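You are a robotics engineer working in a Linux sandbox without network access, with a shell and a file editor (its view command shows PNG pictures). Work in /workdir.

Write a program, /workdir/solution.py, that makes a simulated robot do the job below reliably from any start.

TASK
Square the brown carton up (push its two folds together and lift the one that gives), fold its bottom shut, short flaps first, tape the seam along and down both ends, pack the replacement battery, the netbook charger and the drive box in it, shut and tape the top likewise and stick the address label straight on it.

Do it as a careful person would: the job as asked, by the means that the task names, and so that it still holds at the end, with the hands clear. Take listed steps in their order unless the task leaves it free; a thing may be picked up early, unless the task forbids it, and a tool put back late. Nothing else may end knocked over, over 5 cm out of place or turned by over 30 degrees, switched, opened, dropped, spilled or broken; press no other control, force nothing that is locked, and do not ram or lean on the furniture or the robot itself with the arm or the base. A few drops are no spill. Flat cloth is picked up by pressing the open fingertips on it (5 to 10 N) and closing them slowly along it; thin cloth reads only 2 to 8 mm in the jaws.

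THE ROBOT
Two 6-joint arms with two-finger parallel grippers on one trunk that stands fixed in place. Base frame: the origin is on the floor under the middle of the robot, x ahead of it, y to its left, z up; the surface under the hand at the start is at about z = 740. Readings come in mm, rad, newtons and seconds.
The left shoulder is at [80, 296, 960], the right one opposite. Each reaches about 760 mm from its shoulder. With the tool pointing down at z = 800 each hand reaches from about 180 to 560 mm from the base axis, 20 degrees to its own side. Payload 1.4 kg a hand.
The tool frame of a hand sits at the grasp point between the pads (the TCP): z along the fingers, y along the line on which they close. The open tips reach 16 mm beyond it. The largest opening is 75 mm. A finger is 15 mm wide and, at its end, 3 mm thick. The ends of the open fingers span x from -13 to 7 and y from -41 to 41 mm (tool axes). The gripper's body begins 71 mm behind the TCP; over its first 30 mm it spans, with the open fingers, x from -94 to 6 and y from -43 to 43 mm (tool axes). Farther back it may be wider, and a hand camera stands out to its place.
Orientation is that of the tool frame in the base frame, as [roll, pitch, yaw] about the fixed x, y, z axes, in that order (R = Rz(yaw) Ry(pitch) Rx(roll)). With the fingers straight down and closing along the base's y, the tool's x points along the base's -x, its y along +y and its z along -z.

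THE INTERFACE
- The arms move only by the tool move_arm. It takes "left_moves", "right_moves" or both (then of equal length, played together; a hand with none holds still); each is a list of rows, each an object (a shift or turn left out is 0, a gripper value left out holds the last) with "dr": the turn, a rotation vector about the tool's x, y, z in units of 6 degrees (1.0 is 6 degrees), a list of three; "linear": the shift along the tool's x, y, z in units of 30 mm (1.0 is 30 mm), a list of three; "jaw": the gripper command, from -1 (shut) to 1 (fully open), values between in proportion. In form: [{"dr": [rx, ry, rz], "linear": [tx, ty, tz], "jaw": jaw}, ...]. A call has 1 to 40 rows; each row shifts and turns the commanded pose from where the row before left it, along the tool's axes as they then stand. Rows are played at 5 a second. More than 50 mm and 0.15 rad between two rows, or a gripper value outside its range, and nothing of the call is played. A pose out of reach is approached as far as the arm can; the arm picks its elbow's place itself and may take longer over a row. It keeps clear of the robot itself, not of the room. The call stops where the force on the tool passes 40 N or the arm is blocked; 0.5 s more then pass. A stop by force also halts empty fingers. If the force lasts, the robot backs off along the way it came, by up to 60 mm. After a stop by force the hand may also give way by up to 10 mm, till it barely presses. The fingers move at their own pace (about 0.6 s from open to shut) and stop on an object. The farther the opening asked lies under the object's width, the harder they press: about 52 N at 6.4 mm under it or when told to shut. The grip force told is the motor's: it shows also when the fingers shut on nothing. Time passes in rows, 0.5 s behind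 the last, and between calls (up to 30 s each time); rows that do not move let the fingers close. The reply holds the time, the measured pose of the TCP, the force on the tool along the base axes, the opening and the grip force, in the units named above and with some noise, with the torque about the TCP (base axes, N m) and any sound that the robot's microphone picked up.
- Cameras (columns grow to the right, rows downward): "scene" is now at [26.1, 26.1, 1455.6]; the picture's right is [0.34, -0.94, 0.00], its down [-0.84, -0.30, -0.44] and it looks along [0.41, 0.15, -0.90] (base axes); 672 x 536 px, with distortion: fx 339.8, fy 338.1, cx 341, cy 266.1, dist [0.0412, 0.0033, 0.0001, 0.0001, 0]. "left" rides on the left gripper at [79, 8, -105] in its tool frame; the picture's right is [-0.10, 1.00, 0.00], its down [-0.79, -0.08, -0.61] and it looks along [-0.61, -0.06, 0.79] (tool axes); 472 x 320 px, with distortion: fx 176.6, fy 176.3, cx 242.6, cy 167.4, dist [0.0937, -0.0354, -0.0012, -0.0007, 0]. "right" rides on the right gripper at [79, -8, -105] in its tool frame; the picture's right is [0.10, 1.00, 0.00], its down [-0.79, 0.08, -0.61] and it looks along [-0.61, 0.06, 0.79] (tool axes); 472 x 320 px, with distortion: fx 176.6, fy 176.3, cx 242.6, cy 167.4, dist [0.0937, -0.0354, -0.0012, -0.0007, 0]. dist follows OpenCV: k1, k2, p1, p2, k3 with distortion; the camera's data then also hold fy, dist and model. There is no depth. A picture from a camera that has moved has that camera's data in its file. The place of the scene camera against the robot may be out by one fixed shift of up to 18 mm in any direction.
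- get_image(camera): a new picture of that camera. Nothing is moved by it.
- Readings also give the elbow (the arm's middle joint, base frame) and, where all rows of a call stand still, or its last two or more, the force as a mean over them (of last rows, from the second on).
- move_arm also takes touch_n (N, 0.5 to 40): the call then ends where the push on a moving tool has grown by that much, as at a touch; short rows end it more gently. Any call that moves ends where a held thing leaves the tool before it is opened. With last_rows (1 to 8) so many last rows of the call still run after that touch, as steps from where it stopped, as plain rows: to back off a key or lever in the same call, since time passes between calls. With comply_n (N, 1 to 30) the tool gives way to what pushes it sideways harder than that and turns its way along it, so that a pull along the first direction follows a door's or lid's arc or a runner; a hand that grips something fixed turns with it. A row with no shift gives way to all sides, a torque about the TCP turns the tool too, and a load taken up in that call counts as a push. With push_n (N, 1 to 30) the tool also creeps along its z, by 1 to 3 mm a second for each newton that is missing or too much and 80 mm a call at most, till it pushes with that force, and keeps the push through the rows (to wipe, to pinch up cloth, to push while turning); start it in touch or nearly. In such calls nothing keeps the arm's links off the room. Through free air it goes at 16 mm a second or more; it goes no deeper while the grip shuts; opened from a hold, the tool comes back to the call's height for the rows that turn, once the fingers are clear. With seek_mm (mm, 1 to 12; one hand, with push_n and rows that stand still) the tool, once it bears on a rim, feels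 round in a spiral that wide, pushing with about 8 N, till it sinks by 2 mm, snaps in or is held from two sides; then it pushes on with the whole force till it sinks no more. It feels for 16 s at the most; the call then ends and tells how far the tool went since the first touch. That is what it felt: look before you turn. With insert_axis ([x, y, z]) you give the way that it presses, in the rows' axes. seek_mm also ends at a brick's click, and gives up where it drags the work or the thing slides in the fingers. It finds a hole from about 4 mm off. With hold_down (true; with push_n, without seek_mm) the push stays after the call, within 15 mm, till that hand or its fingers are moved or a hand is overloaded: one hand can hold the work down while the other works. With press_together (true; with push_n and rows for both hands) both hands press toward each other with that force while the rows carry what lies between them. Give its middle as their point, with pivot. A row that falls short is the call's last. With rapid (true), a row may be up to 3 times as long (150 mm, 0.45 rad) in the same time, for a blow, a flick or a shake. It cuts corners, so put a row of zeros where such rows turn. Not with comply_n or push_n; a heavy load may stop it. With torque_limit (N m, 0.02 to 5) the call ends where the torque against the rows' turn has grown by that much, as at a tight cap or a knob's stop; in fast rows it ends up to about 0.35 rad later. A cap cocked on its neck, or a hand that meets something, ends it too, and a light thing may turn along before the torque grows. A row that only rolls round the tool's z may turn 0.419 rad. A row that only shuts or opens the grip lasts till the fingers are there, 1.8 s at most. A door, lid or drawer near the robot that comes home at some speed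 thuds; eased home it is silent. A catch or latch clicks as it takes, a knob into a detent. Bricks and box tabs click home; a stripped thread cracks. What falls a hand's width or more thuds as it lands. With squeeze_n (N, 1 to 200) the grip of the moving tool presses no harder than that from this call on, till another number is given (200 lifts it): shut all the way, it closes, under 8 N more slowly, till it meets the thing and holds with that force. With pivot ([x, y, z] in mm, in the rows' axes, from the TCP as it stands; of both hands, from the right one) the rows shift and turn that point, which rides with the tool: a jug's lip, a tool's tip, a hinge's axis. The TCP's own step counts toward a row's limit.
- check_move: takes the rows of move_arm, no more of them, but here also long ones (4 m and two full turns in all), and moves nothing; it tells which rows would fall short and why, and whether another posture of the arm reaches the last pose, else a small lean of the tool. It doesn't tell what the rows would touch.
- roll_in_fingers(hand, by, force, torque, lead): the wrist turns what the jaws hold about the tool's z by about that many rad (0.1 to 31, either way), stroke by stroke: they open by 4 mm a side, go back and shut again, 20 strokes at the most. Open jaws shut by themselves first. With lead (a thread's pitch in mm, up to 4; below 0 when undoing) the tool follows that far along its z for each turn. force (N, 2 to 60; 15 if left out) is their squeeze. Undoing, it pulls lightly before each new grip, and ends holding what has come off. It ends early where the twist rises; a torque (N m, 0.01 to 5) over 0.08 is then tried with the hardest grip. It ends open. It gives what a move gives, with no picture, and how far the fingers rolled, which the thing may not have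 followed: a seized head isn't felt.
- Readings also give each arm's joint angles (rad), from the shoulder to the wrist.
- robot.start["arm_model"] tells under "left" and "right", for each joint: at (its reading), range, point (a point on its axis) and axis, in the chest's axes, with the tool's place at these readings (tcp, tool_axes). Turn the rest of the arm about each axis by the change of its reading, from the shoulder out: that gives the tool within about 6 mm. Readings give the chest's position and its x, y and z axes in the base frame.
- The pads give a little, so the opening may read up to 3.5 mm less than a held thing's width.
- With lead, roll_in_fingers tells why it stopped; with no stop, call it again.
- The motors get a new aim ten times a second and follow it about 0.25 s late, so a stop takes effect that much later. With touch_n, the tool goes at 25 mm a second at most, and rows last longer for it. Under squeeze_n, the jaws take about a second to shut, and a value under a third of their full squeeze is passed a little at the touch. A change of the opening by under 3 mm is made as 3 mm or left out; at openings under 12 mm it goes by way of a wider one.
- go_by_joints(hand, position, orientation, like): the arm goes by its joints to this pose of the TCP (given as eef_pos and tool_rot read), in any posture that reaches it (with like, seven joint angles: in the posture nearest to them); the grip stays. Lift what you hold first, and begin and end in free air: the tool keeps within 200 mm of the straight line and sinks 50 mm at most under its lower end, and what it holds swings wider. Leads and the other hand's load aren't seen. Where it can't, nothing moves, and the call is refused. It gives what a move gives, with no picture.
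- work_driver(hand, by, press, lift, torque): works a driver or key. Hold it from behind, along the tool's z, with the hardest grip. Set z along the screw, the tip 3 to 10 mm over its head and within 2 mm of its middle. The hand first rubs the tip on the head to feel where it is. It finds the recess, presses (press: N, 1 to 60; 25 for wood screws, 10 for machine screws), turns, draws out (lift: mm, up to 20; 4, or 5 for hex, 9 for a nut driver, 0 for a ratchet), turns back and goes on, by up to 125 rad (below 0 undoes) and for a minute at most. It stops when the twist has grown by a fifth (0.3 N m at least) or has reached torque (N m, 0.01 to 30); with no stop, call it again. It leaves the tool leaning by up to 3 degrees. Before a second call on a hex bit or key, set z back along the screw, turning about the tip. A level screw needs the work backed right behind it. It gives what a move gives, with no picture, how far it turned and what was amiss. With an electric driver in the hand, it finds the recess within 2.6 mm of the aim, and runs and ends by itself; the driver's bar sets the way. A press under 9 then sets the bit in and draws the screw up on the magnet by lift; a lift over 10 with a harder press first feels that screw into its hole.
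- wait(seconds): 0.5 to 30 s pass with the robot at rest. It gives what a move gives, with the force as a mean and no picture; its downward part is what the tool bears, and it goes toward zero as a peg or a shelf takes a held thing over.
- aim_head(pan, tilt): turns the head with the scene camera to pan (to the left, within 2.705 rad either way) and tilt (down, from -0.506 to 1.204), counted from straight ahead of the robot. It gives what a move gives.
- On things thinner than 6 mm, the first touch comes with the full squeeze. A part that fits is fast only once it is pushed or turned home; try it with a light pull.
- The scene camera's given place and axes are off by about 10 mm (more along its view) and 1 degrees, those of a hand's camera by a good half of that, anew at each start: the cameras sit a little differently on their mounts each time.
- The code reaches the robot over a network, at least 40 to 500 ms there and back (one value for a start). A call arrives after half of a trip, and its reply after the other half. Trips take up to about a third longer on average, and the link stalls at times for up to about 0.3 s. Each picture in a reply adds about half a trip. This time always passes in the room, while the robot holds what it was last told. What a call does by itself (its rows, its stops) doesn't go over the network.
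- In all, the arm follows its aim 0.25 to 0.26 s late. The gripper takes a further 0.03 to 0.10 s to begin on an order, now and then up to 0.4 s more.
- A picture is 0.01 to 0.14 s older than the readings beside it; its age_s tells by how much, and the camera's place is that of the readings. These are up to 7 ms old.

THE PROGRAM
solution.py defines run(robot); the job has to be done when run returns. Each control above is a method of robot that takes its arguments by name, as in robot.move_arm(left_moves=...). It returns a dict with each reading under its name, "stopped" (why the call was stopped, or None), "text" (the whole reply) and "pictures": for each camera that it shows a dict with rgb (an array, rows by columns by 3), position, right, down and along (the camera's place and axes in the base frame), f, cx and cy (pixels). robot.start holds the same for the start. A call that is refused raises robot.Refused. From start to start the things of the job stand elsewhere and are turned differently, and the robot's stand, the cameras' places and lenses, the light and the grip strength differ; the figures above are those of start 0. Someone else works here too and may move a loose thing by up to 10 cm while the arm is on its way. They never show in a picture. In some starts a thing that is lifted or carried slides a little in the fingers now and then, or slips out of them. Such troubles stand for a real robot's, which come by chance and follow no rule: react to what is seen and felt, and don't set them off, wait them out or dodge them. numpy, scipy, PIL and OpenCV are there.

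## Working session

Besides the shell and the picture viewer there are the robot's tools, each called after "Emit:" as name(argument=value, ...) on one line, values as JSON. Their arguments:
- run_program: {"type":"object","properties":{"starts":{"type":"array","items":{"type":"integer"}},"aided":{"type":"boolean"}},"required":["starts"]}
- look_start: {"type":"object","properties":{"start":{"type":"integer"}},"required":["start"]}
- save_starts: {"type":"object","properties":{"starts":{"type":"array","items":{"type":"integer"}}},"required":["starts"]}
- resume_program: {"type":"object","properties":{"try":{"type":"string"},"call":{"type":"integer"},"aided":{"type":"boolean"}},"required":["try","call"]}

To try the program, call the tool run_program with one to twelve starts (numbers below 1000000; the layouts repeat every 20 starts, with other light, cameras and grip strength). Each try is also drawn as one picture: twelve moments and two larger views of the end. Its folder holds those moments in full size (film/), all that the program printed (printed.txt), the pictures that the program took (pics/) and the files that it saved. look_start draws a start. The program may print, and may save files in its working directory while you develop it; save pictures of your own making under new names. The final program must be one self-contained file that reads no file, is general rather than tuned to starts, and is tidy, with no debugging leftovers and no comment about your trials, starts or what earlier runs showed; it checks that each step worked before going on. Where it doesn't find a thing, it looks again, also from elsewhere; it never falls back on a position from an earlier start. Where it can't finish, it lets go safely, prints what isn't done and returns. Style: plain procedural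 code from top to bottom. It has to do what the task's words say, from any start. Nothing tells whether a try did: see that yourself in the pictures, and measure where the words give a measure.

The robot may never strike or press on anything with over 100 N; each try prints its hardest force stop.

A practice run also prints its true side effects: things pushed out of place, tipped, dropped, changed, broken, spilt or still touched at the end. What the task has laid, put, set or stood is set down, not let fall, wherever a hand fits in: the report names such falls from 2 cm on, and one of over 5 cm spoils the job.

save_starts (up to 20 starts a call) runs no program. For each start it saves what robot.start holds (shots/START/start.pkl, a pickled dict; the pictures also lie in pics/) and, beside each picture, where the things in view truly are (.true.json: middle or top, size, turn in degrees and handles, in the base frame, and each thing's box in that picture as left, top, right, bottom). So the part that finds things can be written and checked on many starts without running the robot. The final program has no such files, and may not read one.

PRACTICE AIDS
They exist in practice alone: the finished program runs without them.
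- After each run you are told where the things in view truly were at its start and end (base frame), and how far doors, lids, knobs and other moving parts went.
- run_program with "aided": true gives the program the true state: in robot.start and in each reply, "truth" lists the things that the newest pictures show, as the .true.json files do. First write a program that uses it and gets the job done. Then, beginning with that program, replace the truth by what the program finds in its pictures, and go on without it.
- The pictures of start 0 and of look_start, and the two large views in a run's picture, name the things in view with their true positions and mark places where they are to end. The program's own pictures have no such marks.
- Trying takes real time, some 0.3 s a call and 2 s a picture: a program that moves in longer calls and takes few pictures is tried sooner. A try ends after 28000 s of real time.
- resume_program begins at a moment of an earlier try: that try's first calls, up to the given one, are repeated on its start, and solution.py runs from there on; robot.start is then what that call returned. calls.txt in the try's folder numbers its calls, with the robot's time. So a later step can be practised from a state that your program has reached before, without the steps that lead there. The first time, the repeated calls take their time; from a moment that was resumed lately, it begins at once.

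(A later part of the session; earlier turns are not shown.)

```bash
cd /workdir; wc -l src/*.py exp/*.py; cat parts.txt; cat mk.sh
```

```text
    10 src/cam0.py
    46 src/debug.py
    89 src/edge0.py
   212 src/fold.py
   248 src/handle.py
   114 src/kin.py
   209 src/motion.py
    81 src/motion0.py
   133 src/room.py
   227 src/square.py
   144 src/survey.py
    65 src/tape.py
   106 src/things.py
   222 src/vision.py
    35 exp/collect.py
    50 exp/e1.py
    18 exp/e10.py
    40 exp/e11.py
    33 exp/e12.py
     3 exp/e13.py
    17 exp/e14.py
    21 exp/e15.py
    18 exp/e16.py
    16 exp/e17.py
     5 exp/e18.py
    21 exp/e19.py
    28 exp/e2.py
    17 exp/e20.py
    25 exp/e21.py
    18 exp/e22.py
    26 exp/e23.py
    28 exp/e24.py
    13 exp/e25.py
     5 exp/e26.py
     5 exp/e27.py
    19 exp/e28.py
    25 exp/e29.py
    24 exp/e3.py
    22 exp/e30.py
     5 exp/e31.py
     4 exp/e32.py
     7 exp/e33.py
    11 exp/e34.py
    10 exp/e35.py
     8 exp/e36.py
    30 exp/e4.py
    16 exp/e5.py
    19 exp/e6.py
    17 exp/e7.py
    31 exp/e8.py
    36 exp/e9.py
     4 exp/f1.py
    16 exp/f2.py
    14 exp/f3.py
    14 exp/f4.py
    14 exp/flap.py
   102 exp/fold.py
    21 exp/fork.py
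    29 exp/gun.py
    45 exp/sq.py
    40 exp/sq2.py
    42 exp/tape.py
    40 exp/turn.py
  3013 total
kin motion things room vision survey handle square fold tape
#!/bin/bash
(for f in $(cat parts.txt); do cat src/$f.py; done; cat src/debug.py "$@") > solution.py
```

```bash
cd /workdir; cat src/motion.py src/things.py
```

```text
# ---------------------------------------------------------------- moving the soft arms

STICTION = np.radians([0.35, 1.15, 0.95, 1.2, 0.95, 0.9])    # how far a joint's aim must lead it
LAG = vec(0, 0, 0, 1.1, 1.1, 1.1)                            # the wrist trails by this many rows
STIFFNESS = vec(80, 80, 80, 10, 10, 10)                      # N m / rad
FLEX = np.radians([0, 0.03, 0, 0.8, 0.8, 0.8])               # rad / N m, not seen by the readings

TIP = vec(0, 0, 16)                                          # between the fingertips, in the tool's axes

bot = SimpleNamespace(robot=None, reply=None, arms={}, scene_cal=np.zeros(6), table=None)


class Trouble(Exception):
    """A step of the job did not work."""


def call(name, **args):
    reply = getattr(bot.robot, name)(**args)
    take_readings(reply)
    return reply


def take_readings(reply):
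    if "left_eef_pos" not in reply:
        return
    bot.reply = reply
    for arm in bot.arms.values():
        p = np.array(reply[arm.side + "_eef_pos"])
        R = Rot.from_euler("xyz", reply[arm.side + "_tool_rot"]).as_matrix()
        told = np.array(reply[arm.side + "_joint angles"])[[0, 1, 3, 4, 5, 6]]
        solved = inverse(arm.side, p, R)[0]
        arm.q = (told + solved) / 2 if np.abs(told - solved).max() < 0.006 else told
        arm.width = reply[arm.side + "_gripper_width"]
        arm.force = np.array(reply[arm.side + "_ft_force"])


def connect(robot):
    bot.robot = robot
    bot.arms = {side: SimpleNamespace(side=side, bias=np.zeros(6), drive=np.zeros(6), cal=np.zeros(15),
                                      load=None, holds=(), push=np.zeros(3), point=TIP, jaw=75.0) for side in SIDES}
    take_readings(robot.start)
    for arm in bot.arms.values():
        arm.aim = forward(arm.side, arm.q)[:2]
        arm.goal = pose_of(arm)
    return bot.arms["left"], bot.arms["right"]


def joint_torques(arm, q, force, at):
    """Torques that a force at a tool point puts on the joints."""
    p, R, pts, axes = forward(arm.side, q)
    return (np.cross((p + R @ at)[..., None, :] - pts, force) * axes).sum(-1) / 1000


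def outer_torques(arm, q, push):
    """Torques on the joints from what the hand carries and from what it pushes on."""
    torques = joint_torques(arm, q, -push, arm.point) if push.any() else np.zeros(6)
    return torques + joint_torques(arm, q, -Z * arm.load[0], arm.load[1]) if arm.load else torques


def flex(arm, q, push=None):
    own_weight = joint_torques(arm, q, -Z * 9.0, vec(-38, 0, -110))
    return FLEX * (own_weight + outer_torques(arm, q, arm.push if push is None else push))


def true_pose(side, q, cal):
    p, R = forward(side, q + cal[:6])[:2]
    return p + cal[6:9], R


def pose_of(arm):
    """Where the hand truly is."""
    return true_pose(arm.side, arm.q + flex(arm, arm.q), arm.cal)


def joints_for(arm, p, R, push=None):
    """The readings at which the hand truly has this pose, and their distance from the limits."""
    q, margin = inverse(arm.side, p - arm.cal[6:9], R)
    q = q - arm.cal[:6] - flex(arm, q, push)
    return q, np.minimum(np.where(margin > 0, margin + 0.1, margin), np.minimum(q - JOINT_LO, JOINT_HI - q).min(-1))


def extra_aim(arm, q, push):
    """How far the aim must lie off the joints to bear the load and to push with a force."""
    return -outer_torques(arm, q, push) / STIFFNESS


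def aims_for(arm, path, push):
    """Aim poses, one for each pose of the path, that make up for friction, lag and load."""
    pushes = [arm.push + (push - arm.push) * min(1, (i + 1) / min(4, len(path))) for i in range(len(path))]
    qs = np.array([joints_for(arm, p, R, force)[0] for (p, R), force in zip(path, pushes)])
    drive, last, aims = arm.drive.copy(), arm.q, []
    speed = np.diff(np.vstack([qs[:1], qs, qs[-1:]]), axis=0)
    for i, q in enumerate(qs):
        moving = np.abs(q - last) > 0.0017
        drive = np.where(moving, np.clip(drive + np.sign(q - last), -1, 1), drive)
        drive = np.where(~moving & (np.abs(drive) < 1) & (drive != arm.drive), np.sign(drive - arm.drive), drive)
        last = np.where(moving, q, last)
        q = q + arm.bias + drive * STICTION + LAG * (speed[i] + speed[i + 1]) / 2 + extra_aim(arm, q, pushes[i])
        q = np.clip(q, JOINT_LO + 0.012, JOINT_HI - 0.012)
        q[2] = max(q[2], 0.36)
        aims.append((forward(arm.side, q)[:2], drive))
    return aims


def row_count(a, b):
    return int(max(1, np.ceil(np.linalg.norm(b[0] - a[0]) / 48), np.ceil(np.linalg.norm(rotvec(a[1].T @ b[1])) / 0.145)))


def blend(a, b, u):
    return a[0] + (b[0] - a[0]) * u, a[1] @ Rot.from_rotvec(rotvec(a[1].T @ b[1]) * u).as_matrix()


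def row_between(a, b, jaw):
    return {"linear": (a[1].T @ (b[0] - a[0]) / 30).tolist(),
            "dr": (np.degrees(rotvec(a[1].T @ b[1])) / 6).tolist(), "jaw": float(np.clip(jaw / 37.5 - 1, -1, 1))}


def follow(*moves, learn=True, rest=1, ramp=None, **options):
    """Move hands along paths of true poses, a pose a row. Each move is (arm, path) or (arm, path, push)."""
    n = max(len(m[1]) for m in moves) + rest
    arms = [m[0] for m in moves]
    before = [arm.q for arm in arms]
    plans = []
    for arm, path, *push in moves:
        push = np.array(push[0], float) if push else arm.push
        plans.append(aims_for(arm, list(path) + [path[-1]] * (n - len(path)), push))
        arm.goal, arm.push = path[-1], push
    steps = [[(arm.aim, arm.drive) for arm in arms]]
    for i in range(n):
        last = steps[-1]
        parts = max(row_count(a[0], plan[i][0]) for a, plan in zip(last, plans))
        for k in range(1, parts + 1):
            steps.append([(blend(a[0], plan[i][0], k / parts), plan[i][1]) for a, plan in zip(last, plans)])
    stopped = None
    for first in range(0, len(steps) - 1, 40):
        part = steps[first:first + 41]
        jaws = [[arm.jaw if ramp is None else np.interp(first + i, [-1, len(steps) - 2 - rest], [ramp, arm.jaw])
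                 for i in range(40)] for arm in arms]
        rows = {arm.side + "_moves": [row_between(a[k][0], b[k][0], jaw) for a, b, jaw in zip(part, part[1:], jaws[k])]
                for k, arm in enumerate(arms)}
        reply = call("move_arm", **rows, **options)
        for k, arm in enumerate(arms):
            arm.aim, arm.drive = part[-1][k]
        stopped = reply["stopped"] or next((reply[key] for key in reply if "out of reach" in key), None)
        if stopped:
            for arm in arms:
                arm.aim, arm.drive = forward(arm.side, arm.q)[:2], np.zeros(6)
                arm.goal, arm.bias, arm.push = pose_of(arm), np.zeros(6), np.zeros(3)
            return stopped
    if learn:
        for arm, q0 in zip(arms, before):
            lead = inverse(arm.side, *arm.aim)[0] - arm.q - extra_aim(arm, arm.q, arm.push)
            slid = (arm.q - q0) * arm.drive > 0.002
            arm.bias = np.where(slid, lead - arm.drive * STICTION, np.clip(arm.bias, lead - STICTION, lead + STICTION))
            arm.bias = np.where(~slid & ((joints_for(arm, *arm.goal)[0] - arm.q) * arm.drive > 0.002),
                                lead - arm.drive * STICTION, arm.bias)
    return None


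def eased(n):
    u = np.arange(1, n + 1) / n
    return u * u * (3 - 2 * u) * 0.6 + u * 0.4


def line(a, b, step=20.0):
    """Poses from a to b, about step mm (or step / 300 rad) apart."""
    size = max(np.linalg.norm(b[0] - a[0]), 300 * np.linalg.norm(rotvec(a[1].T @ b[1])))
    return [blend(a, b, u) for u in eased(int(np.ceil(size / step)) + 1)]


def swing(arm, a, b, step=0.07):
    """Poses from a to b with the joints turning evenly."""
    qa, qb = (inverse(arm.side, p - arm.cal[6:9], R)[0] for p, R in (a, b))
    size = max(np.abs(qb - qa).max(), np.linalg.norm(b[0] - a[0]) / 350)
    poses = [forward(arm.side, qa + (qb - qa) * u)[:2] for u in eased(int(np.ceil(size / step)) + 1)]
    return [(p + arm.cal[6:9], R) for p, R in poses]


def miss(arm):
    p, R = pose_of(arm)
    return np.linalg.norm(p - arm.goal[0]) + 60 * np.linalg.norm(rotvec(R.T @ arm.goal[1]))


def settle(*arms, within=2.0):
    """Correct free hands until they are at their goals."""
    for _ in range(4):
        off = [arm for arm in arms if miss(arm) > within]
        if not off:
            break
        follow(*[(arm, [arm.goal]) for arm in off], rest=2)


def go(arm, p, R=None, step=20.0, push=None, **options):
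    path = line(arm.goal, (np.array(p, float), arm.goal[1] if R is None else R), step)
    return follow((arm, path) if push is None else (arm, path, push), **options)


def set_jaw(arm, width, **options):
    arm.jaw = width
    return call("move_arm", **{arm.side + "_moves": [row_between(arm.aim, arm.aim, width)] * 2}, **options)


def felt(arm):
    """The force with which the hand pushes at its working point, from how far its joints lag their aims."""
    lead = inverse(arm.side, *arm.aim)[0] - arm.q - arm.bias - extra_aim(arm, arm.q, np.zeros(3))
    lead = lead - arm.drive * STICTION
    per_newton = np.column_stack([joint_torques(arm, arm.q, e, arm.point) for e in np.eye(3)]) / STIFFNESS[:, None]
    return np.linalg.lstsq(per_newton, lead, rcond=None)[0]

# ---------------------------------------------------------------- the things of the job
# A thing has a state (x, y, turn in degrees, then any angles of its own) and a model: a list of parts, or a
# function of those angles that gives one. A part is a box with rounded upright edges and a kind of look.

TABLE = 740.0
DARK, WHITE, CARD, RED, BLUE, PAPER, ROLL, UNSEEN = range(8)
HALF = vec(113, 73, 45.5)       # half the squared carton: along the seam, across it, along its walls
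FLAP = 70.0
ITEMS = ("battery", "charger", "drive box")
things = {}


def part(middle, half, kind, bevel=0.5, axes=np.eye(3)):
    return np.array(middle, float), axes, np.array(half, float), kind, bevel


MODELS = {
    "battery": [part((0, 0, 9), (93.5, 22.6, 8.4), DARK, 2)],
    "charger": [part((0, 0, 14), (45.5, 19.5, 12.6), DARK, 4)],
    "drive box": [part((0, 0, 11), (50, 28, 11), BLUE)],
    "feeder": [part((0, 0, 37), (60, 59, 36.2), DARK, 3), part((0, -25.2, 75), (38.4, 57.5, 0.2), WHITE)],
    "gun": [part((35.4, 9, 29.4), (53.4, 53.4, 24.4), ROLL, 53.4), part((35.2, 9.1, 54.4), (37.3, 37.3, 0.5), RED, 37.3),
            part((-89.2, -18, 29.9), (64.6, 10.1, 14.3), RED, 5), part((141, -50.3, 28), (11.7, 11.7, 27.5), DARK, 11.7),
            part((110, -33, 28), (28, 22, 27), UNSEEN, 15), part((-15, -5, 3), (30, 30, 3), UNSEEN, 10)],
    "leaflet": [part((0, -28, 133), (210, 149, 1), PAPER, 0.5, turn(X, 63))],
    "carton": [part((140.8, 0, 6.3), (109.8, 116.2, 5.8), CARD), part((-39.6, 0, 3.7), (70.7, 114.6, 3.5), CARD),
               part((30, 79.5, 12), (2.9, 33, 0.1), DARK), part((30, -80, 12), (2.9, 33, 0.1), DARK)],
}


def flap_axes(inward, angle):
    """The way a flap points when it is folded in by an angle, and the way it moves on."""
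    c, s = np.cos(np.radians(angle)), np.sin(np.radians(angle))
    return Z * c + inward * s, inward * c - Z * s


DIM = vec(4, 111.5, 71.5, 67, 108, 72, 71, 70, 113)


def hinges(rim):
    """Middle and inward direction of the hinges of the two short and the two long upper flaps."""
    return [(Z * (rim - DIM[0]) - way * DIM[1], way, 0) for way in (X, -X)] + [(Z * rim - way * DIM[2], way, 0) for way in (Y, -Y)]


def standing(state):
    """The opened carton on end: state is the height of its rim, the angles of its upper flaps and its skew."""
    rim, skew, parts = state[0], turn(Z, -state[5]), []
    for k, (hinge, inward, _) in enumerate(hinges(rim)):
        hinge, inward = (hinge, skew @ inward) if k < 2 else (skew @ hinge, inward)
        wall = 2 * (hinge[2] - rim + HALF[2])
        panels = [(hinge, *flap_axes(inward, state[1 + k]), DIM[5 + k // 2], DIM[3 + k // 2]), (hinge, -Z, inward, wall, DIM[7 + k // 2]),
                  (hinge - Z * wall, -Z, inward, DIM[5 + k // 2], DIM[3 + k // 2])]
        parts += [part(start + along * length / 2, (length / 2, half, 1.5), CARD, axes=axes_of(along, np.cross(face, along), face))
                  for start, along, face, length, half in panels[:2 + int(rim > 120)]]
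    return parts


def lying(state):
    """The same carton on its side, with the flaps of its state toward -y and the middle of its lowest wall as its place."""
    shift, over = turn(Z, -state[5]) @ Y * 71.5 + Y * 1.5 - Z * (state[0] - HALF[2]), turn(X, 90)
    return [(over @ (middle + shift), over @ axes, *rest) for middle, axes, *rest in standing(state)]


def new_thing(name, *state, model=None):
    things[name] = SimpleNamespace(name=name, state=vec(*state), model=model or MODELS[name])
    return things[name]


def frame_of(state):
    """The place on the table and the axes that a state stands for."""
    return state[..., :3] * vec(1, 1, 0) + Z * TABLE, about(2, np.radians(state[..., 2]))


def placed(state, pose):
    """A pose that is given in the frame of a state, in the base frame."""
    origin, axes = frame_of(state)
    return origin + apply(axes, pose[0]), axes @ pose[1]


def placed_balls(state, balls):
    origin, axes = frame_of(state)
    return with_radii(origin[..., None, :] + balls[:, :3] @ back(axes), balls[:, 3])


def with_radii(middles, radii):
    return np.concatenate([middles, np.broadcast_to(np.asarray(radii)[:, None], middles.shape[:-1] + (1,))], -1)


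def parts_of(thing, state=None):
    state = thing.state if state is None else state
    origin, axes = frame_of(state)
    model = thing.model(state[3:]) if callable(thing.model) else thing.model
    return [(origin + axes @ middle, axes @ own, *rest) for middle, own, *rest in model]


def balls_of(parts, spacing=28):
    """Points all over the surface of some parts, as balls without a radius."""
    balls = []
    for middle, axes, half, _, bevel in parts:
        grid = np.stack(np.meshgrid(*[np.linspace(-1, 1, int(2 * h / spacing) + 2) for h in half]), -1).reshape(-1, 3)
        grid = grid[np.abs(grid).max(1) == 1] * half
        core = np.clip(grid[:, :2], bevel - half[:2], half[:2] - bevel)
        grid[:, :2] = core + (grid[:, :2] - core) * (bevel / np.maximum(size(grid[:, :2] - core), bevel))[:, None]
        balls.append(np.c_[middle + grid @ axes.T, np.zeros(len(grid))])
    return np.vstack(balls)
```

```bash
cd /workdir; cat src/room.py src/handle.py
```

```text
# ---------------------------------------------------------------- keeping clear of things

HAND = np.array([(-12, 22, -86, 26), (-12, -22, -86, 26), (-72, 22, -86, 26), (-72, -22, -86, 26), (-44, 0, -125, 36),
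                 (20, 0, -128, 10), (48, 0, -124, 10), (86, 0, -114, 21)], float)     # balls: tool x, y, z, radius
FINGER = np.array([(0, 2, 10, 6), (-4, 3, -3, 8), (-10, 5, -20, 12), (-16, 8, -38, 16), (-10, 14, -58, 17),
                   (-40, 10, -60, 15)], float)
CHEST = part((0, 0, 700), (160, 425, 200), UNSEEN)
NECK = part((0, 0, 1200), (45, 45, 300), UNSEEN, 30)
PARKED = vec(-0.95, 0.0, 1.25, 1.2, np.pi / 2, 0)
NOBODY = np.array([[0, 0, -999, 1.0]])


def body(arm, q, jaw=None, holds=None):
    """Balls that cover the fingers (the first twelve), what they hold, the hand and the arm."""
    p, R, pts, axes = forward(arm.side, q + arm.cal[:6])
    finger = FINGER + vec(0, (arm.jaw if jaw is None else jaw) / 2, 0, 0)
    hand = np.vstack([finger, finger * vec(1, -1, 1, 1), np.reshape(arm.holds if holds is None else holds, (-1, 4)), HAND])
    shoulder, elbow, wrist, knuckle = (pts[..., i, :] for i in (1, 2, 3, 4))
    along = (245 * (wrist - elbow) + 60 * np.cross(axes[..., 2, :], wrist - elbow)) / (245 ** 2 + 60 ** 2)
    links = [knuckle, knuckle + axes[..., 4, :] * (50 if arm.side == "left" else -50), elbow]
    links += [wrist - along * d for d in range(0, 251, 50)] + [elbow + (shoulder - elbow) * u for u in (0.25, 0.5)]
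    middles = np.concatenate([p[..., None, :] + hand[:, :3] @ back(R), np.stack(links, -2)], -2) + arm.cal[6:9]
    return with_radii(middles, np.r_[hand[:, 3], 40, 36, 55, [42] * 6, 45, 45])


def corner_gap(a, b):
    return np.where((a > 0) & (b > 0), np.sqrt(a * a + b * b), np.maximum(a, b))


def box_gap(balls, box):
    """Each ball's distance from a part."""
    x, y, z = np.moveaxis(np.abs((balls[..., :3] - box[0]) @ box[1]) - box[2], -1, 0)
    return corner_gap(corner_gap(x + box[4], y + box[4]) - box[4], z) - balls[..., 3]


def ball_gap(a, b):
    """Each of the balls a's distance from the nearest of the balls b."""
    square = (a[..., :3] ** 2).sum(-1)[..., None] + (b[..., :3] ** 2).sum(-1)[..., None, :] - 2 * a[..., :3] @ back(b[..., :3])
    return (np.sqrt(np.maximum(square, 0)) - b[..., None, :, 3]).min(-1) - a[..., 3]


def thing_gap(balls, thing, state=None):
    return np.min([box_gap(balls, piece) for piece in parts_of(thing, state)], axis=0)


def imagined(arm, **changes):
    return SimpleNamespace(**{**vars(arm), **changes})


def other(arm):
    return bot.arms["right" if arm.side == "left" else "left"]


def gaps(balls, partner=NOBODY, skip=()):
    """Each ball's distance from the table, the things on it, the trunk and the other arm."""
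    gap = np.minimum(np.minimum(box_gap(balls, CHEST), box_gap(balls, NECK)), ball_gap(balls, partner) - 25)
    if "table" not in skip:
        gap = np.minimum(gap, balls[..., 2] - balls[..., 3] - TABLE)
    for thing in things.values():
        if thing.name not in skip:
            gap = np.minimum(gap, thing_gap(balls, thing))
    return gap


def ease_of(arm, pose, touching=(), partner=None, jaw=None, without=()):
    """How comfortable poses are: the least of their clearance in mm and their joints' room.

    The fingers and what they hold may be at the things named in touching; those named in without don't count."""
    q, margin = joints_for(arm, *pose)
    ease = np.array(np.degrees(margin) * 1.5 - 50 * (margin < 0))
    balls = body(arm, q[margin >= 0], jaw)
    partner = body(other(arm), other(arm).q) if partner is None else partner
    near = 12 + len(arm.holds)
    gap = np.minimum(gaps(balls[:, :near], partner, touching + without).min(-1), gaps(balls[:, near:], partner, without).min(-1))
    ease[margin >= 0] = np.minimum(ease[margin >= 0], gap)
    return ease[()]


def joint_steps(vias, step):
    """Joint angles along straight legs from via to via, about step rad apart."""
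    legs = []
    for a, b in zip(vias, vias[1:]):
        length = np.abs((b - a) * vec(1.5, 1.5, 1.2, 1, 1, 0.7)).max()
        legs.append(a + (b - a) * eased(int(np.ceil(length / step)) + 1)[:, None])
    return np.vstack(legs)


def route(arm, goal, want=30.0):
    """Joint angles along a way to the goal angles that keeps clear, or None."""
    start = joints_for(arm, *arm.goal)[0]
    partner = body(other(arm), other(arm).q)
    ends = [(q, gaps(body(arm, q), partner)) for q in (start, goal)]
    chance, up = np.random.default_rng(0), vec(0, -0.3, -0.1, 0.1, 0, 0)
    lowest = np.maximum(JOINT_LO + 0.1, vec(-9, -9, 0.45, -9, -9, -9))
    least, best = np.inf, None
    for trial in range(600):
        if trial == 0:
            vias = []
        elif trial < 8:
            vias = [(start + goal) / 2 + up * trial / 2] if trial % 2 else [start + up * trial / 3, goal + up * trial / 3]
        elif trial % 3 == 2 and len(best) > 2:
            vias = [q + chance.normal(0, 0.12, 6) for q in best[1:-1]]
        else:
            vias = [start + (goal - start) * u + up * chance.uniform(0, 2) + chance.normal(0, min(0.15 + trial / 400, 0.7), 6)
                    for u in ((0.5,), (0.15, 0.85))[trial % 2]]
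        vias = [start] + [np.clip(q, lowest, JOINT_HI - 0.1) for q in vias] + [goal]
        qs = joint_steps(vias, 0.09)
        allowed = np.minimum(*[gap - 3 + 25 * np.abs(qs - q).max(1)[:, None] for q, gap in ends])
        lack = (np.minimum(allowed, want) - gaps(body(arm, qs), partner)).max()
        if lack < least:
            least, best = lack, vias
        if least <= trial / 25 and least < want - 8:
            return joint_steps(best, 0.085)
    return None


def travel(arm, pose, **options):
    """Take a hand through free air to a pose."""
    goal, margin = joints_for(arm, *pose)
    qs = route(arm, goal) if margin > 0 else None
    if qs is None:
        raise Trouble("the %s arm finds no free way" % arm.side)
    path = list(zip(*true_pose(arm.side, qs + flex(arm, qs), arm.cal)))
    stopped = follow((arm, path, np.zeros(3)), **options)
    if stopped:
        raise Trouble("the %s arm was stopped on its way: %s" % (arm.side, stopped))


def park(*arms):
    for arm in arms:
        if np.abs(arm.q - PARKED).max() > 0.15:
            travel(arm, true_pose(arm.side, PARKED, arm.cal))

# ---------------------------------------------------------------- finding, sliding and carrying things

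def refit(view, thing, widest):
    """Fit a thing to a view, looking for it farther and farther off. Tells the share of its edges that fit."""
    expected, found = thing.state.copy(), []
    spread = vec(12, 12, 8, 0.01, 4, 4, 8, 8, 3)[:len(expected)]
    for reach, turns in ((0, ()), (35, np.arange(-20, 21, 4)), (125, np.arange(-48, 49, 6)), (300, np.arange(-90, 90, 7.5))):
        if reach <= widest and (not found or max(fit for fit, _ in found) < 0.64):
            thing.state = expected.copy()
            if reach:
                search(view, thing, expected[0] + vec(-reach, reach), expected[1] + vec(-reach, reach), expected[2] + turns)
            fit = adjust([view], [thing], [(thing.state, thing.state.copy(), spread)], (8, 5, 3))[0]
            found.append((fit - min(apart(thing.state, expected), 120) / 1500, thing.state))
    fit, thing.state = max(found, key=lambda one: one[0])
    print('   fit',thing.name,view.camera,*['%.2f'%f for f,_ in found],thing.state)
    if fit < 0.42:
        thing.state = expected
    return fit


def locate(name, camera="scene"):
    """Find a thing anew, also where it has been moved. Tells how far it lay from where it was thought to be."""
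    thing = things[name]
    expected = thing.state.copy()
    if camera == "scene" or refit(look(camera), thing, 125) < 0.42:
        park(*[arm for arm in bot.arms.values() if not len(arm.holds)])
        if refit(look("scene"), thing, 300) < 0.42:
            raise Trouble("the %s is not to be seen" % name)
        if camera != "scene":
            return np.inf
    return apart(thing.state, expected)


def still_there(name):
    """Whether a thing is where it was, as far as it shows past the arms. If not, it is found anew."""
    thing = things[name]
    expected = thing.state.copy()
    refit(look("scene"), thing, 125)
    if apart(thing.state, expected) < 12:
        thing.state = expected
        return True
    locate(name)
    return False


def apart(a, b):
    """The distance between two states, with a degree counted as 1.5 mm."""
    return size((a[..., :3] - b[..., :3]) * vec(1, 1, 1.5))


def tip_pose(point, R, at=TIP):
    return point - apply(R, at), R


def backed(pose, by):
    """A pose drawn back along the fingers."""
    return pose[0] - pose[1][..., 2] * by, pose[1]


def raised(pose, by):
    return pose[0] + Z * by, pose[1]


def reach(arm, pose):
    travel(arm, pose)
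    settle(arm)


def press(arm, path, push):
    """Follow a path in touch with something."""
    return follow((arm, path, push), learn=False)


def let_off(arm, by):
    """Stop pushing and leave from where the hand has got to."""
    here = pose_of(arm)
    press(arm, [here] * 2 + line(here, (here[0] + by, here[1]), 12), np.zeros(3))


def tools(tilts, turns=30, rolls=30):
    """Tool orientations at these angles from straight down, leaning to all sides and rolled all ways."""
    return np.array([turn(Z, az) @ turn(-Y, tilt) @ turn(Z, roll) @ tool_axes(-Z, X) for tilt in tilts
                     for az in (range(0, 360, turns) if tilt else (0,)) for roll in range(0, 360, rolls)])


def tilt_of(R):
    return np.degrees(np.arccos(np.clip(-R[..., 2, 2], -1, 1)))


def slide(name, goal, spots, jaw, force=5):
    """Slide a flat thing to a goal state by pressing the fingertips on one of some spots of its top."""
    thing = things[name]
    R = tools((0, 15, 30, 42))
    R = R[np.abs(R[:, 2, 1]) * jaw < 1]
    options = [tip_pose(spot + Z * 7.5 * np.abs(R[:, 2, :1]), R) for spot in spots]
    p, R = (np.concatenate(one) for one in zip(*options))
    for _ in range(3):
        ends = np.array([thing.state, goal])[:, None]
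        ease = {side: np.minimum(ease_of(arm, placed(ends, (p, R)), (name, "table"), NOBODY, jaw).min(0), 20) - tilt_of(R) / 8
                for side, arm in bot.arms.items()}
        arm = bot.arms[max(SIDES, key=lambda side: ease[side].max())]
        k = ease[arm.side].argmax()
        if ease[arm.side][k] < -4:
            raise Trouble("the %s is out of reach" % name)
        park(other(arm))
        arm.jaw = jaw
        reach(arm, raised(placed(thing.state, (p[k], R[k])), 50))
        if locate(name, arm.side) > 25:
            continue
        start, end = placed(thing.state, (p[k], R[k])), placed(goal, (p[k], R[k]))
        go(arm, *raised(start, 8), step=10)
        press(arm, line(arm.goal, start, 4) + [start] * 2, -Z * force)
        press(arm, line(start, end, 7), (unit(end[0] - start[0] + 1e-6) / 2 - Z) * force)
        for _ in range(2):
            p_off, R_off = end[0] - pose_of(arm)[0], end[1] @ pose_of(arm)[1].T
            press(arm, line(arm.goal, (arm.goal[0] + p_off * vec(1, 1, 0), turn(Z, np.degrees(rotvec(R_off)[2])) @ arm.goal[1]), 4), arm.push)
        press(arm, [pose_of(arm)] * 2, -Z * force * 0.8)
        let_off(arm, Z * 50)
        thing.state = goal.copy()
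        locate(name, arm.side)
        if apart(thing.state, goal) < 14:
            break


def item_grips(name, shifts=(0,), leans=(0,)):
    """Poses of a hand that holds an item across its width, in the item's frame."""
    flip, tilt, shift, lean = grid_of((1, -1), range(-45, 46, 15), shifts, leans).T
    R = turn(X, lean) @ turn(Y, tilt) @ tool_axes(-Z, X * flip[:, None])
    height = 4 + 7.5 * np.abs(R[:, 2, 0]) + max(0, 2 * MODELS[name][0][2][2] - 22)
    return tip_pose(np.c_[shift, 0 * shift, height] + R[:, :, 2] * vec(8, 0, 0), R)


def open_for(name):
    return min(75, 2 * MODELS[name][0][2][1] + 20)


def take(arm, name, grip, jaw, width, squeeze, load):
    """Grip a thing. Tells whether it is in the hand; it is not if it had been moved or the jaws missed it."""
    thing = things[name]
    arm.jaw = jaw
    reach(arm, backed(placed(thing.state, grip), 55))
    if locate(name, arm.side) > 20:
        return False
    pose = placed(thing.state, grip)
    go(arm, *backed(pose, 30), step=10)
    stopped = go(arm, *pose, step=7)
    settle(arm)
    set_jaw(arm, 0, squeeze_n=squeeze)
    print('take',name,arm.side,arm.width)
    if stopped or abs(arm.width - width) > 5:
        set_jaw(arm, jaw)
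        go(arm, *backed(pose, 55), step=10, learn=False)
        return False
    arm.holds = np.c_[(balls_of(MODELS[name])[:, :3] - grip[0]) @ grip[1], np.full(len(balls_of(MODELS[name])), 2.0)]
    arm.load = load[0], (load[1] - grip[0]) @ grip[1]
    del things[name]
    return True


def set_down(arm, pose, jaw):
    """Lower what the hand holds from a little above a pose till it rests, and open the jaws."""
    settle(arm)
    go(arm, *raised(pose, 2), step=6, learn=False)
    arm.load = None
    press(arm, [raised(pose, 1), pose, pose], np.zeros(3))
    set_jaw(arm, jaw)
    arm.holds = ()


WEIGHTS = {"battery": 3.0, "charger": 1.8, "drive box": 1.3}


def take_item(arm, name, grip):
    half = MODELS[name][0][2]
    return take(arm, name, grip, open_for(name), 2 * half[1] - 1, 14 if name == "drive box" else 25, (WEIGHTS[name], Z * half[2]))


def grip_ease(arm, name, states, grips):
    """The ease of each grip on an item in each state."""
    poses = placed(states[:, None], grips)
    return np.minimum(*[ease_of(arm, pose, ("table",), NOBODY, open_for(name), (name,)) for pose in (poses, backed(poses, 55))])


def fetch_nearer(name):
    """Slide an item that no grip reaches toward the nearer shoulder."""
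    state = things[name].state
    shoulder = vec(60, 300 * np.sign(state[1]))
    states = state + grid_of(range(-90, 1, 15), range(-60, 61, 15), (0,))
    clear = gaps(placed_balls(states, balls_of(MODELS[name])), skip=(name, "table")).min(1)
    goal = states[np.argmax(np.minimum(clear, 20) * 4 - size(states[:, :2] - shoulder) - apart(states, state) / 2)]
    slide(name, goal, [Z * 2 * MODELS[name][0][2][2]], 0)


def move_item(name, zones):
    """Put an item down outside the first of some zones, and outside the others too if there is room."""
    grips, balls = item_grips(name), balls_of(MODELS[name], 50)
    for _ in range(5):
        now = things[name].state
        states = grid_of(range(int(bot.table[0]) + 20, 560, 25), range(-400, int(bot.table[1]) - 30, 25), now[2] + np.arange(-90, 91, 22.5))
        spread = placed_balls(states, balls)
        states = states[(gaps(spread, skip=(name, "table")).min(1) > 22) & (on_table(spread).min(1) > -12)]
        inside = np.array([item_gap(name, states, zone) < 22 for zone in zones])
        cost = apart(states, now) / 60 + 200 * inside[0] + 7 * inside[1:].any(0) + 3 * inside[1:].sum(0)
        order = np.argsort(cost)[:900]
        options = []
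        for arm in bot.arms.values():
            here = np.minimum(grip_ease(arm, name, now[None], grips)[0], 12)
            if here.max() > 2:
                usable = np.flatnonzero(here > 2)
                some = grips[0][usable], grips[1][usable]
                ease = np.minimum(grip_ease(arm, name, states[order], some), here[usable])
                score = ease - 100 * (ease < 2) - cost[order, None] - tilt_of(some[1]) / 12
                i, k = np.unravel_index(score.argmax(), score.shape)
                options.append((score[i, k], arm, (some[0][k], some[1][k]), states[order[i]]))
        if not options:
            fetch_nearer(name)
            continue
        score, arm, grip, goal = max(options, key=lambda option: option[0])
        print('move',name,round(score),arm.side,now.round(),goal.round(),tilt_of(grip[1]).round())
        if score < -90:
            raise Trouble("no room for the " + name)
        park(other(arm))
        if take_item(arm, name, grip):
            go(arm, *raised(arm.goal, 45), step=10)
            travel(arm, raised(placed(goal, grip), 40))
            set_down(arm, placed(goal, grip), open_for(name))
            new_thing(name, *goal)
            go(arm, *backed(placed(goal, grip), 55), step=10)
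            locate(name, arm.side)
            return
    raise Trouble("the %s could not be moved" % name)


def item_gap(name, states, zone):
    """How far an item lies from the low balls of a zone, for each of its states."""
    low = zone[zone[:, 2] - zone[:, 3] < TABLE + 45]
    cells = np.unique((low[:, :2] / 14).round(), axis=0) * 14
    origin, axes = frame_of(states)
    x, y = np.moveaxis(np.abs((cells - origin[:, None, :2]) @ axes[:, :2, :2]) - MODELS[name][0][2][:2], -1, 0)
    return corner_gap(x, y).min(1)


def clear(*zones):
    """Move the items out of the first zone; the other zones will be needed later."""
    for name in ITEMS:
        if name in things and item_gap(name, things[name].state[None], zones[0])[0] < 10:
            move_item(name, zones)
```

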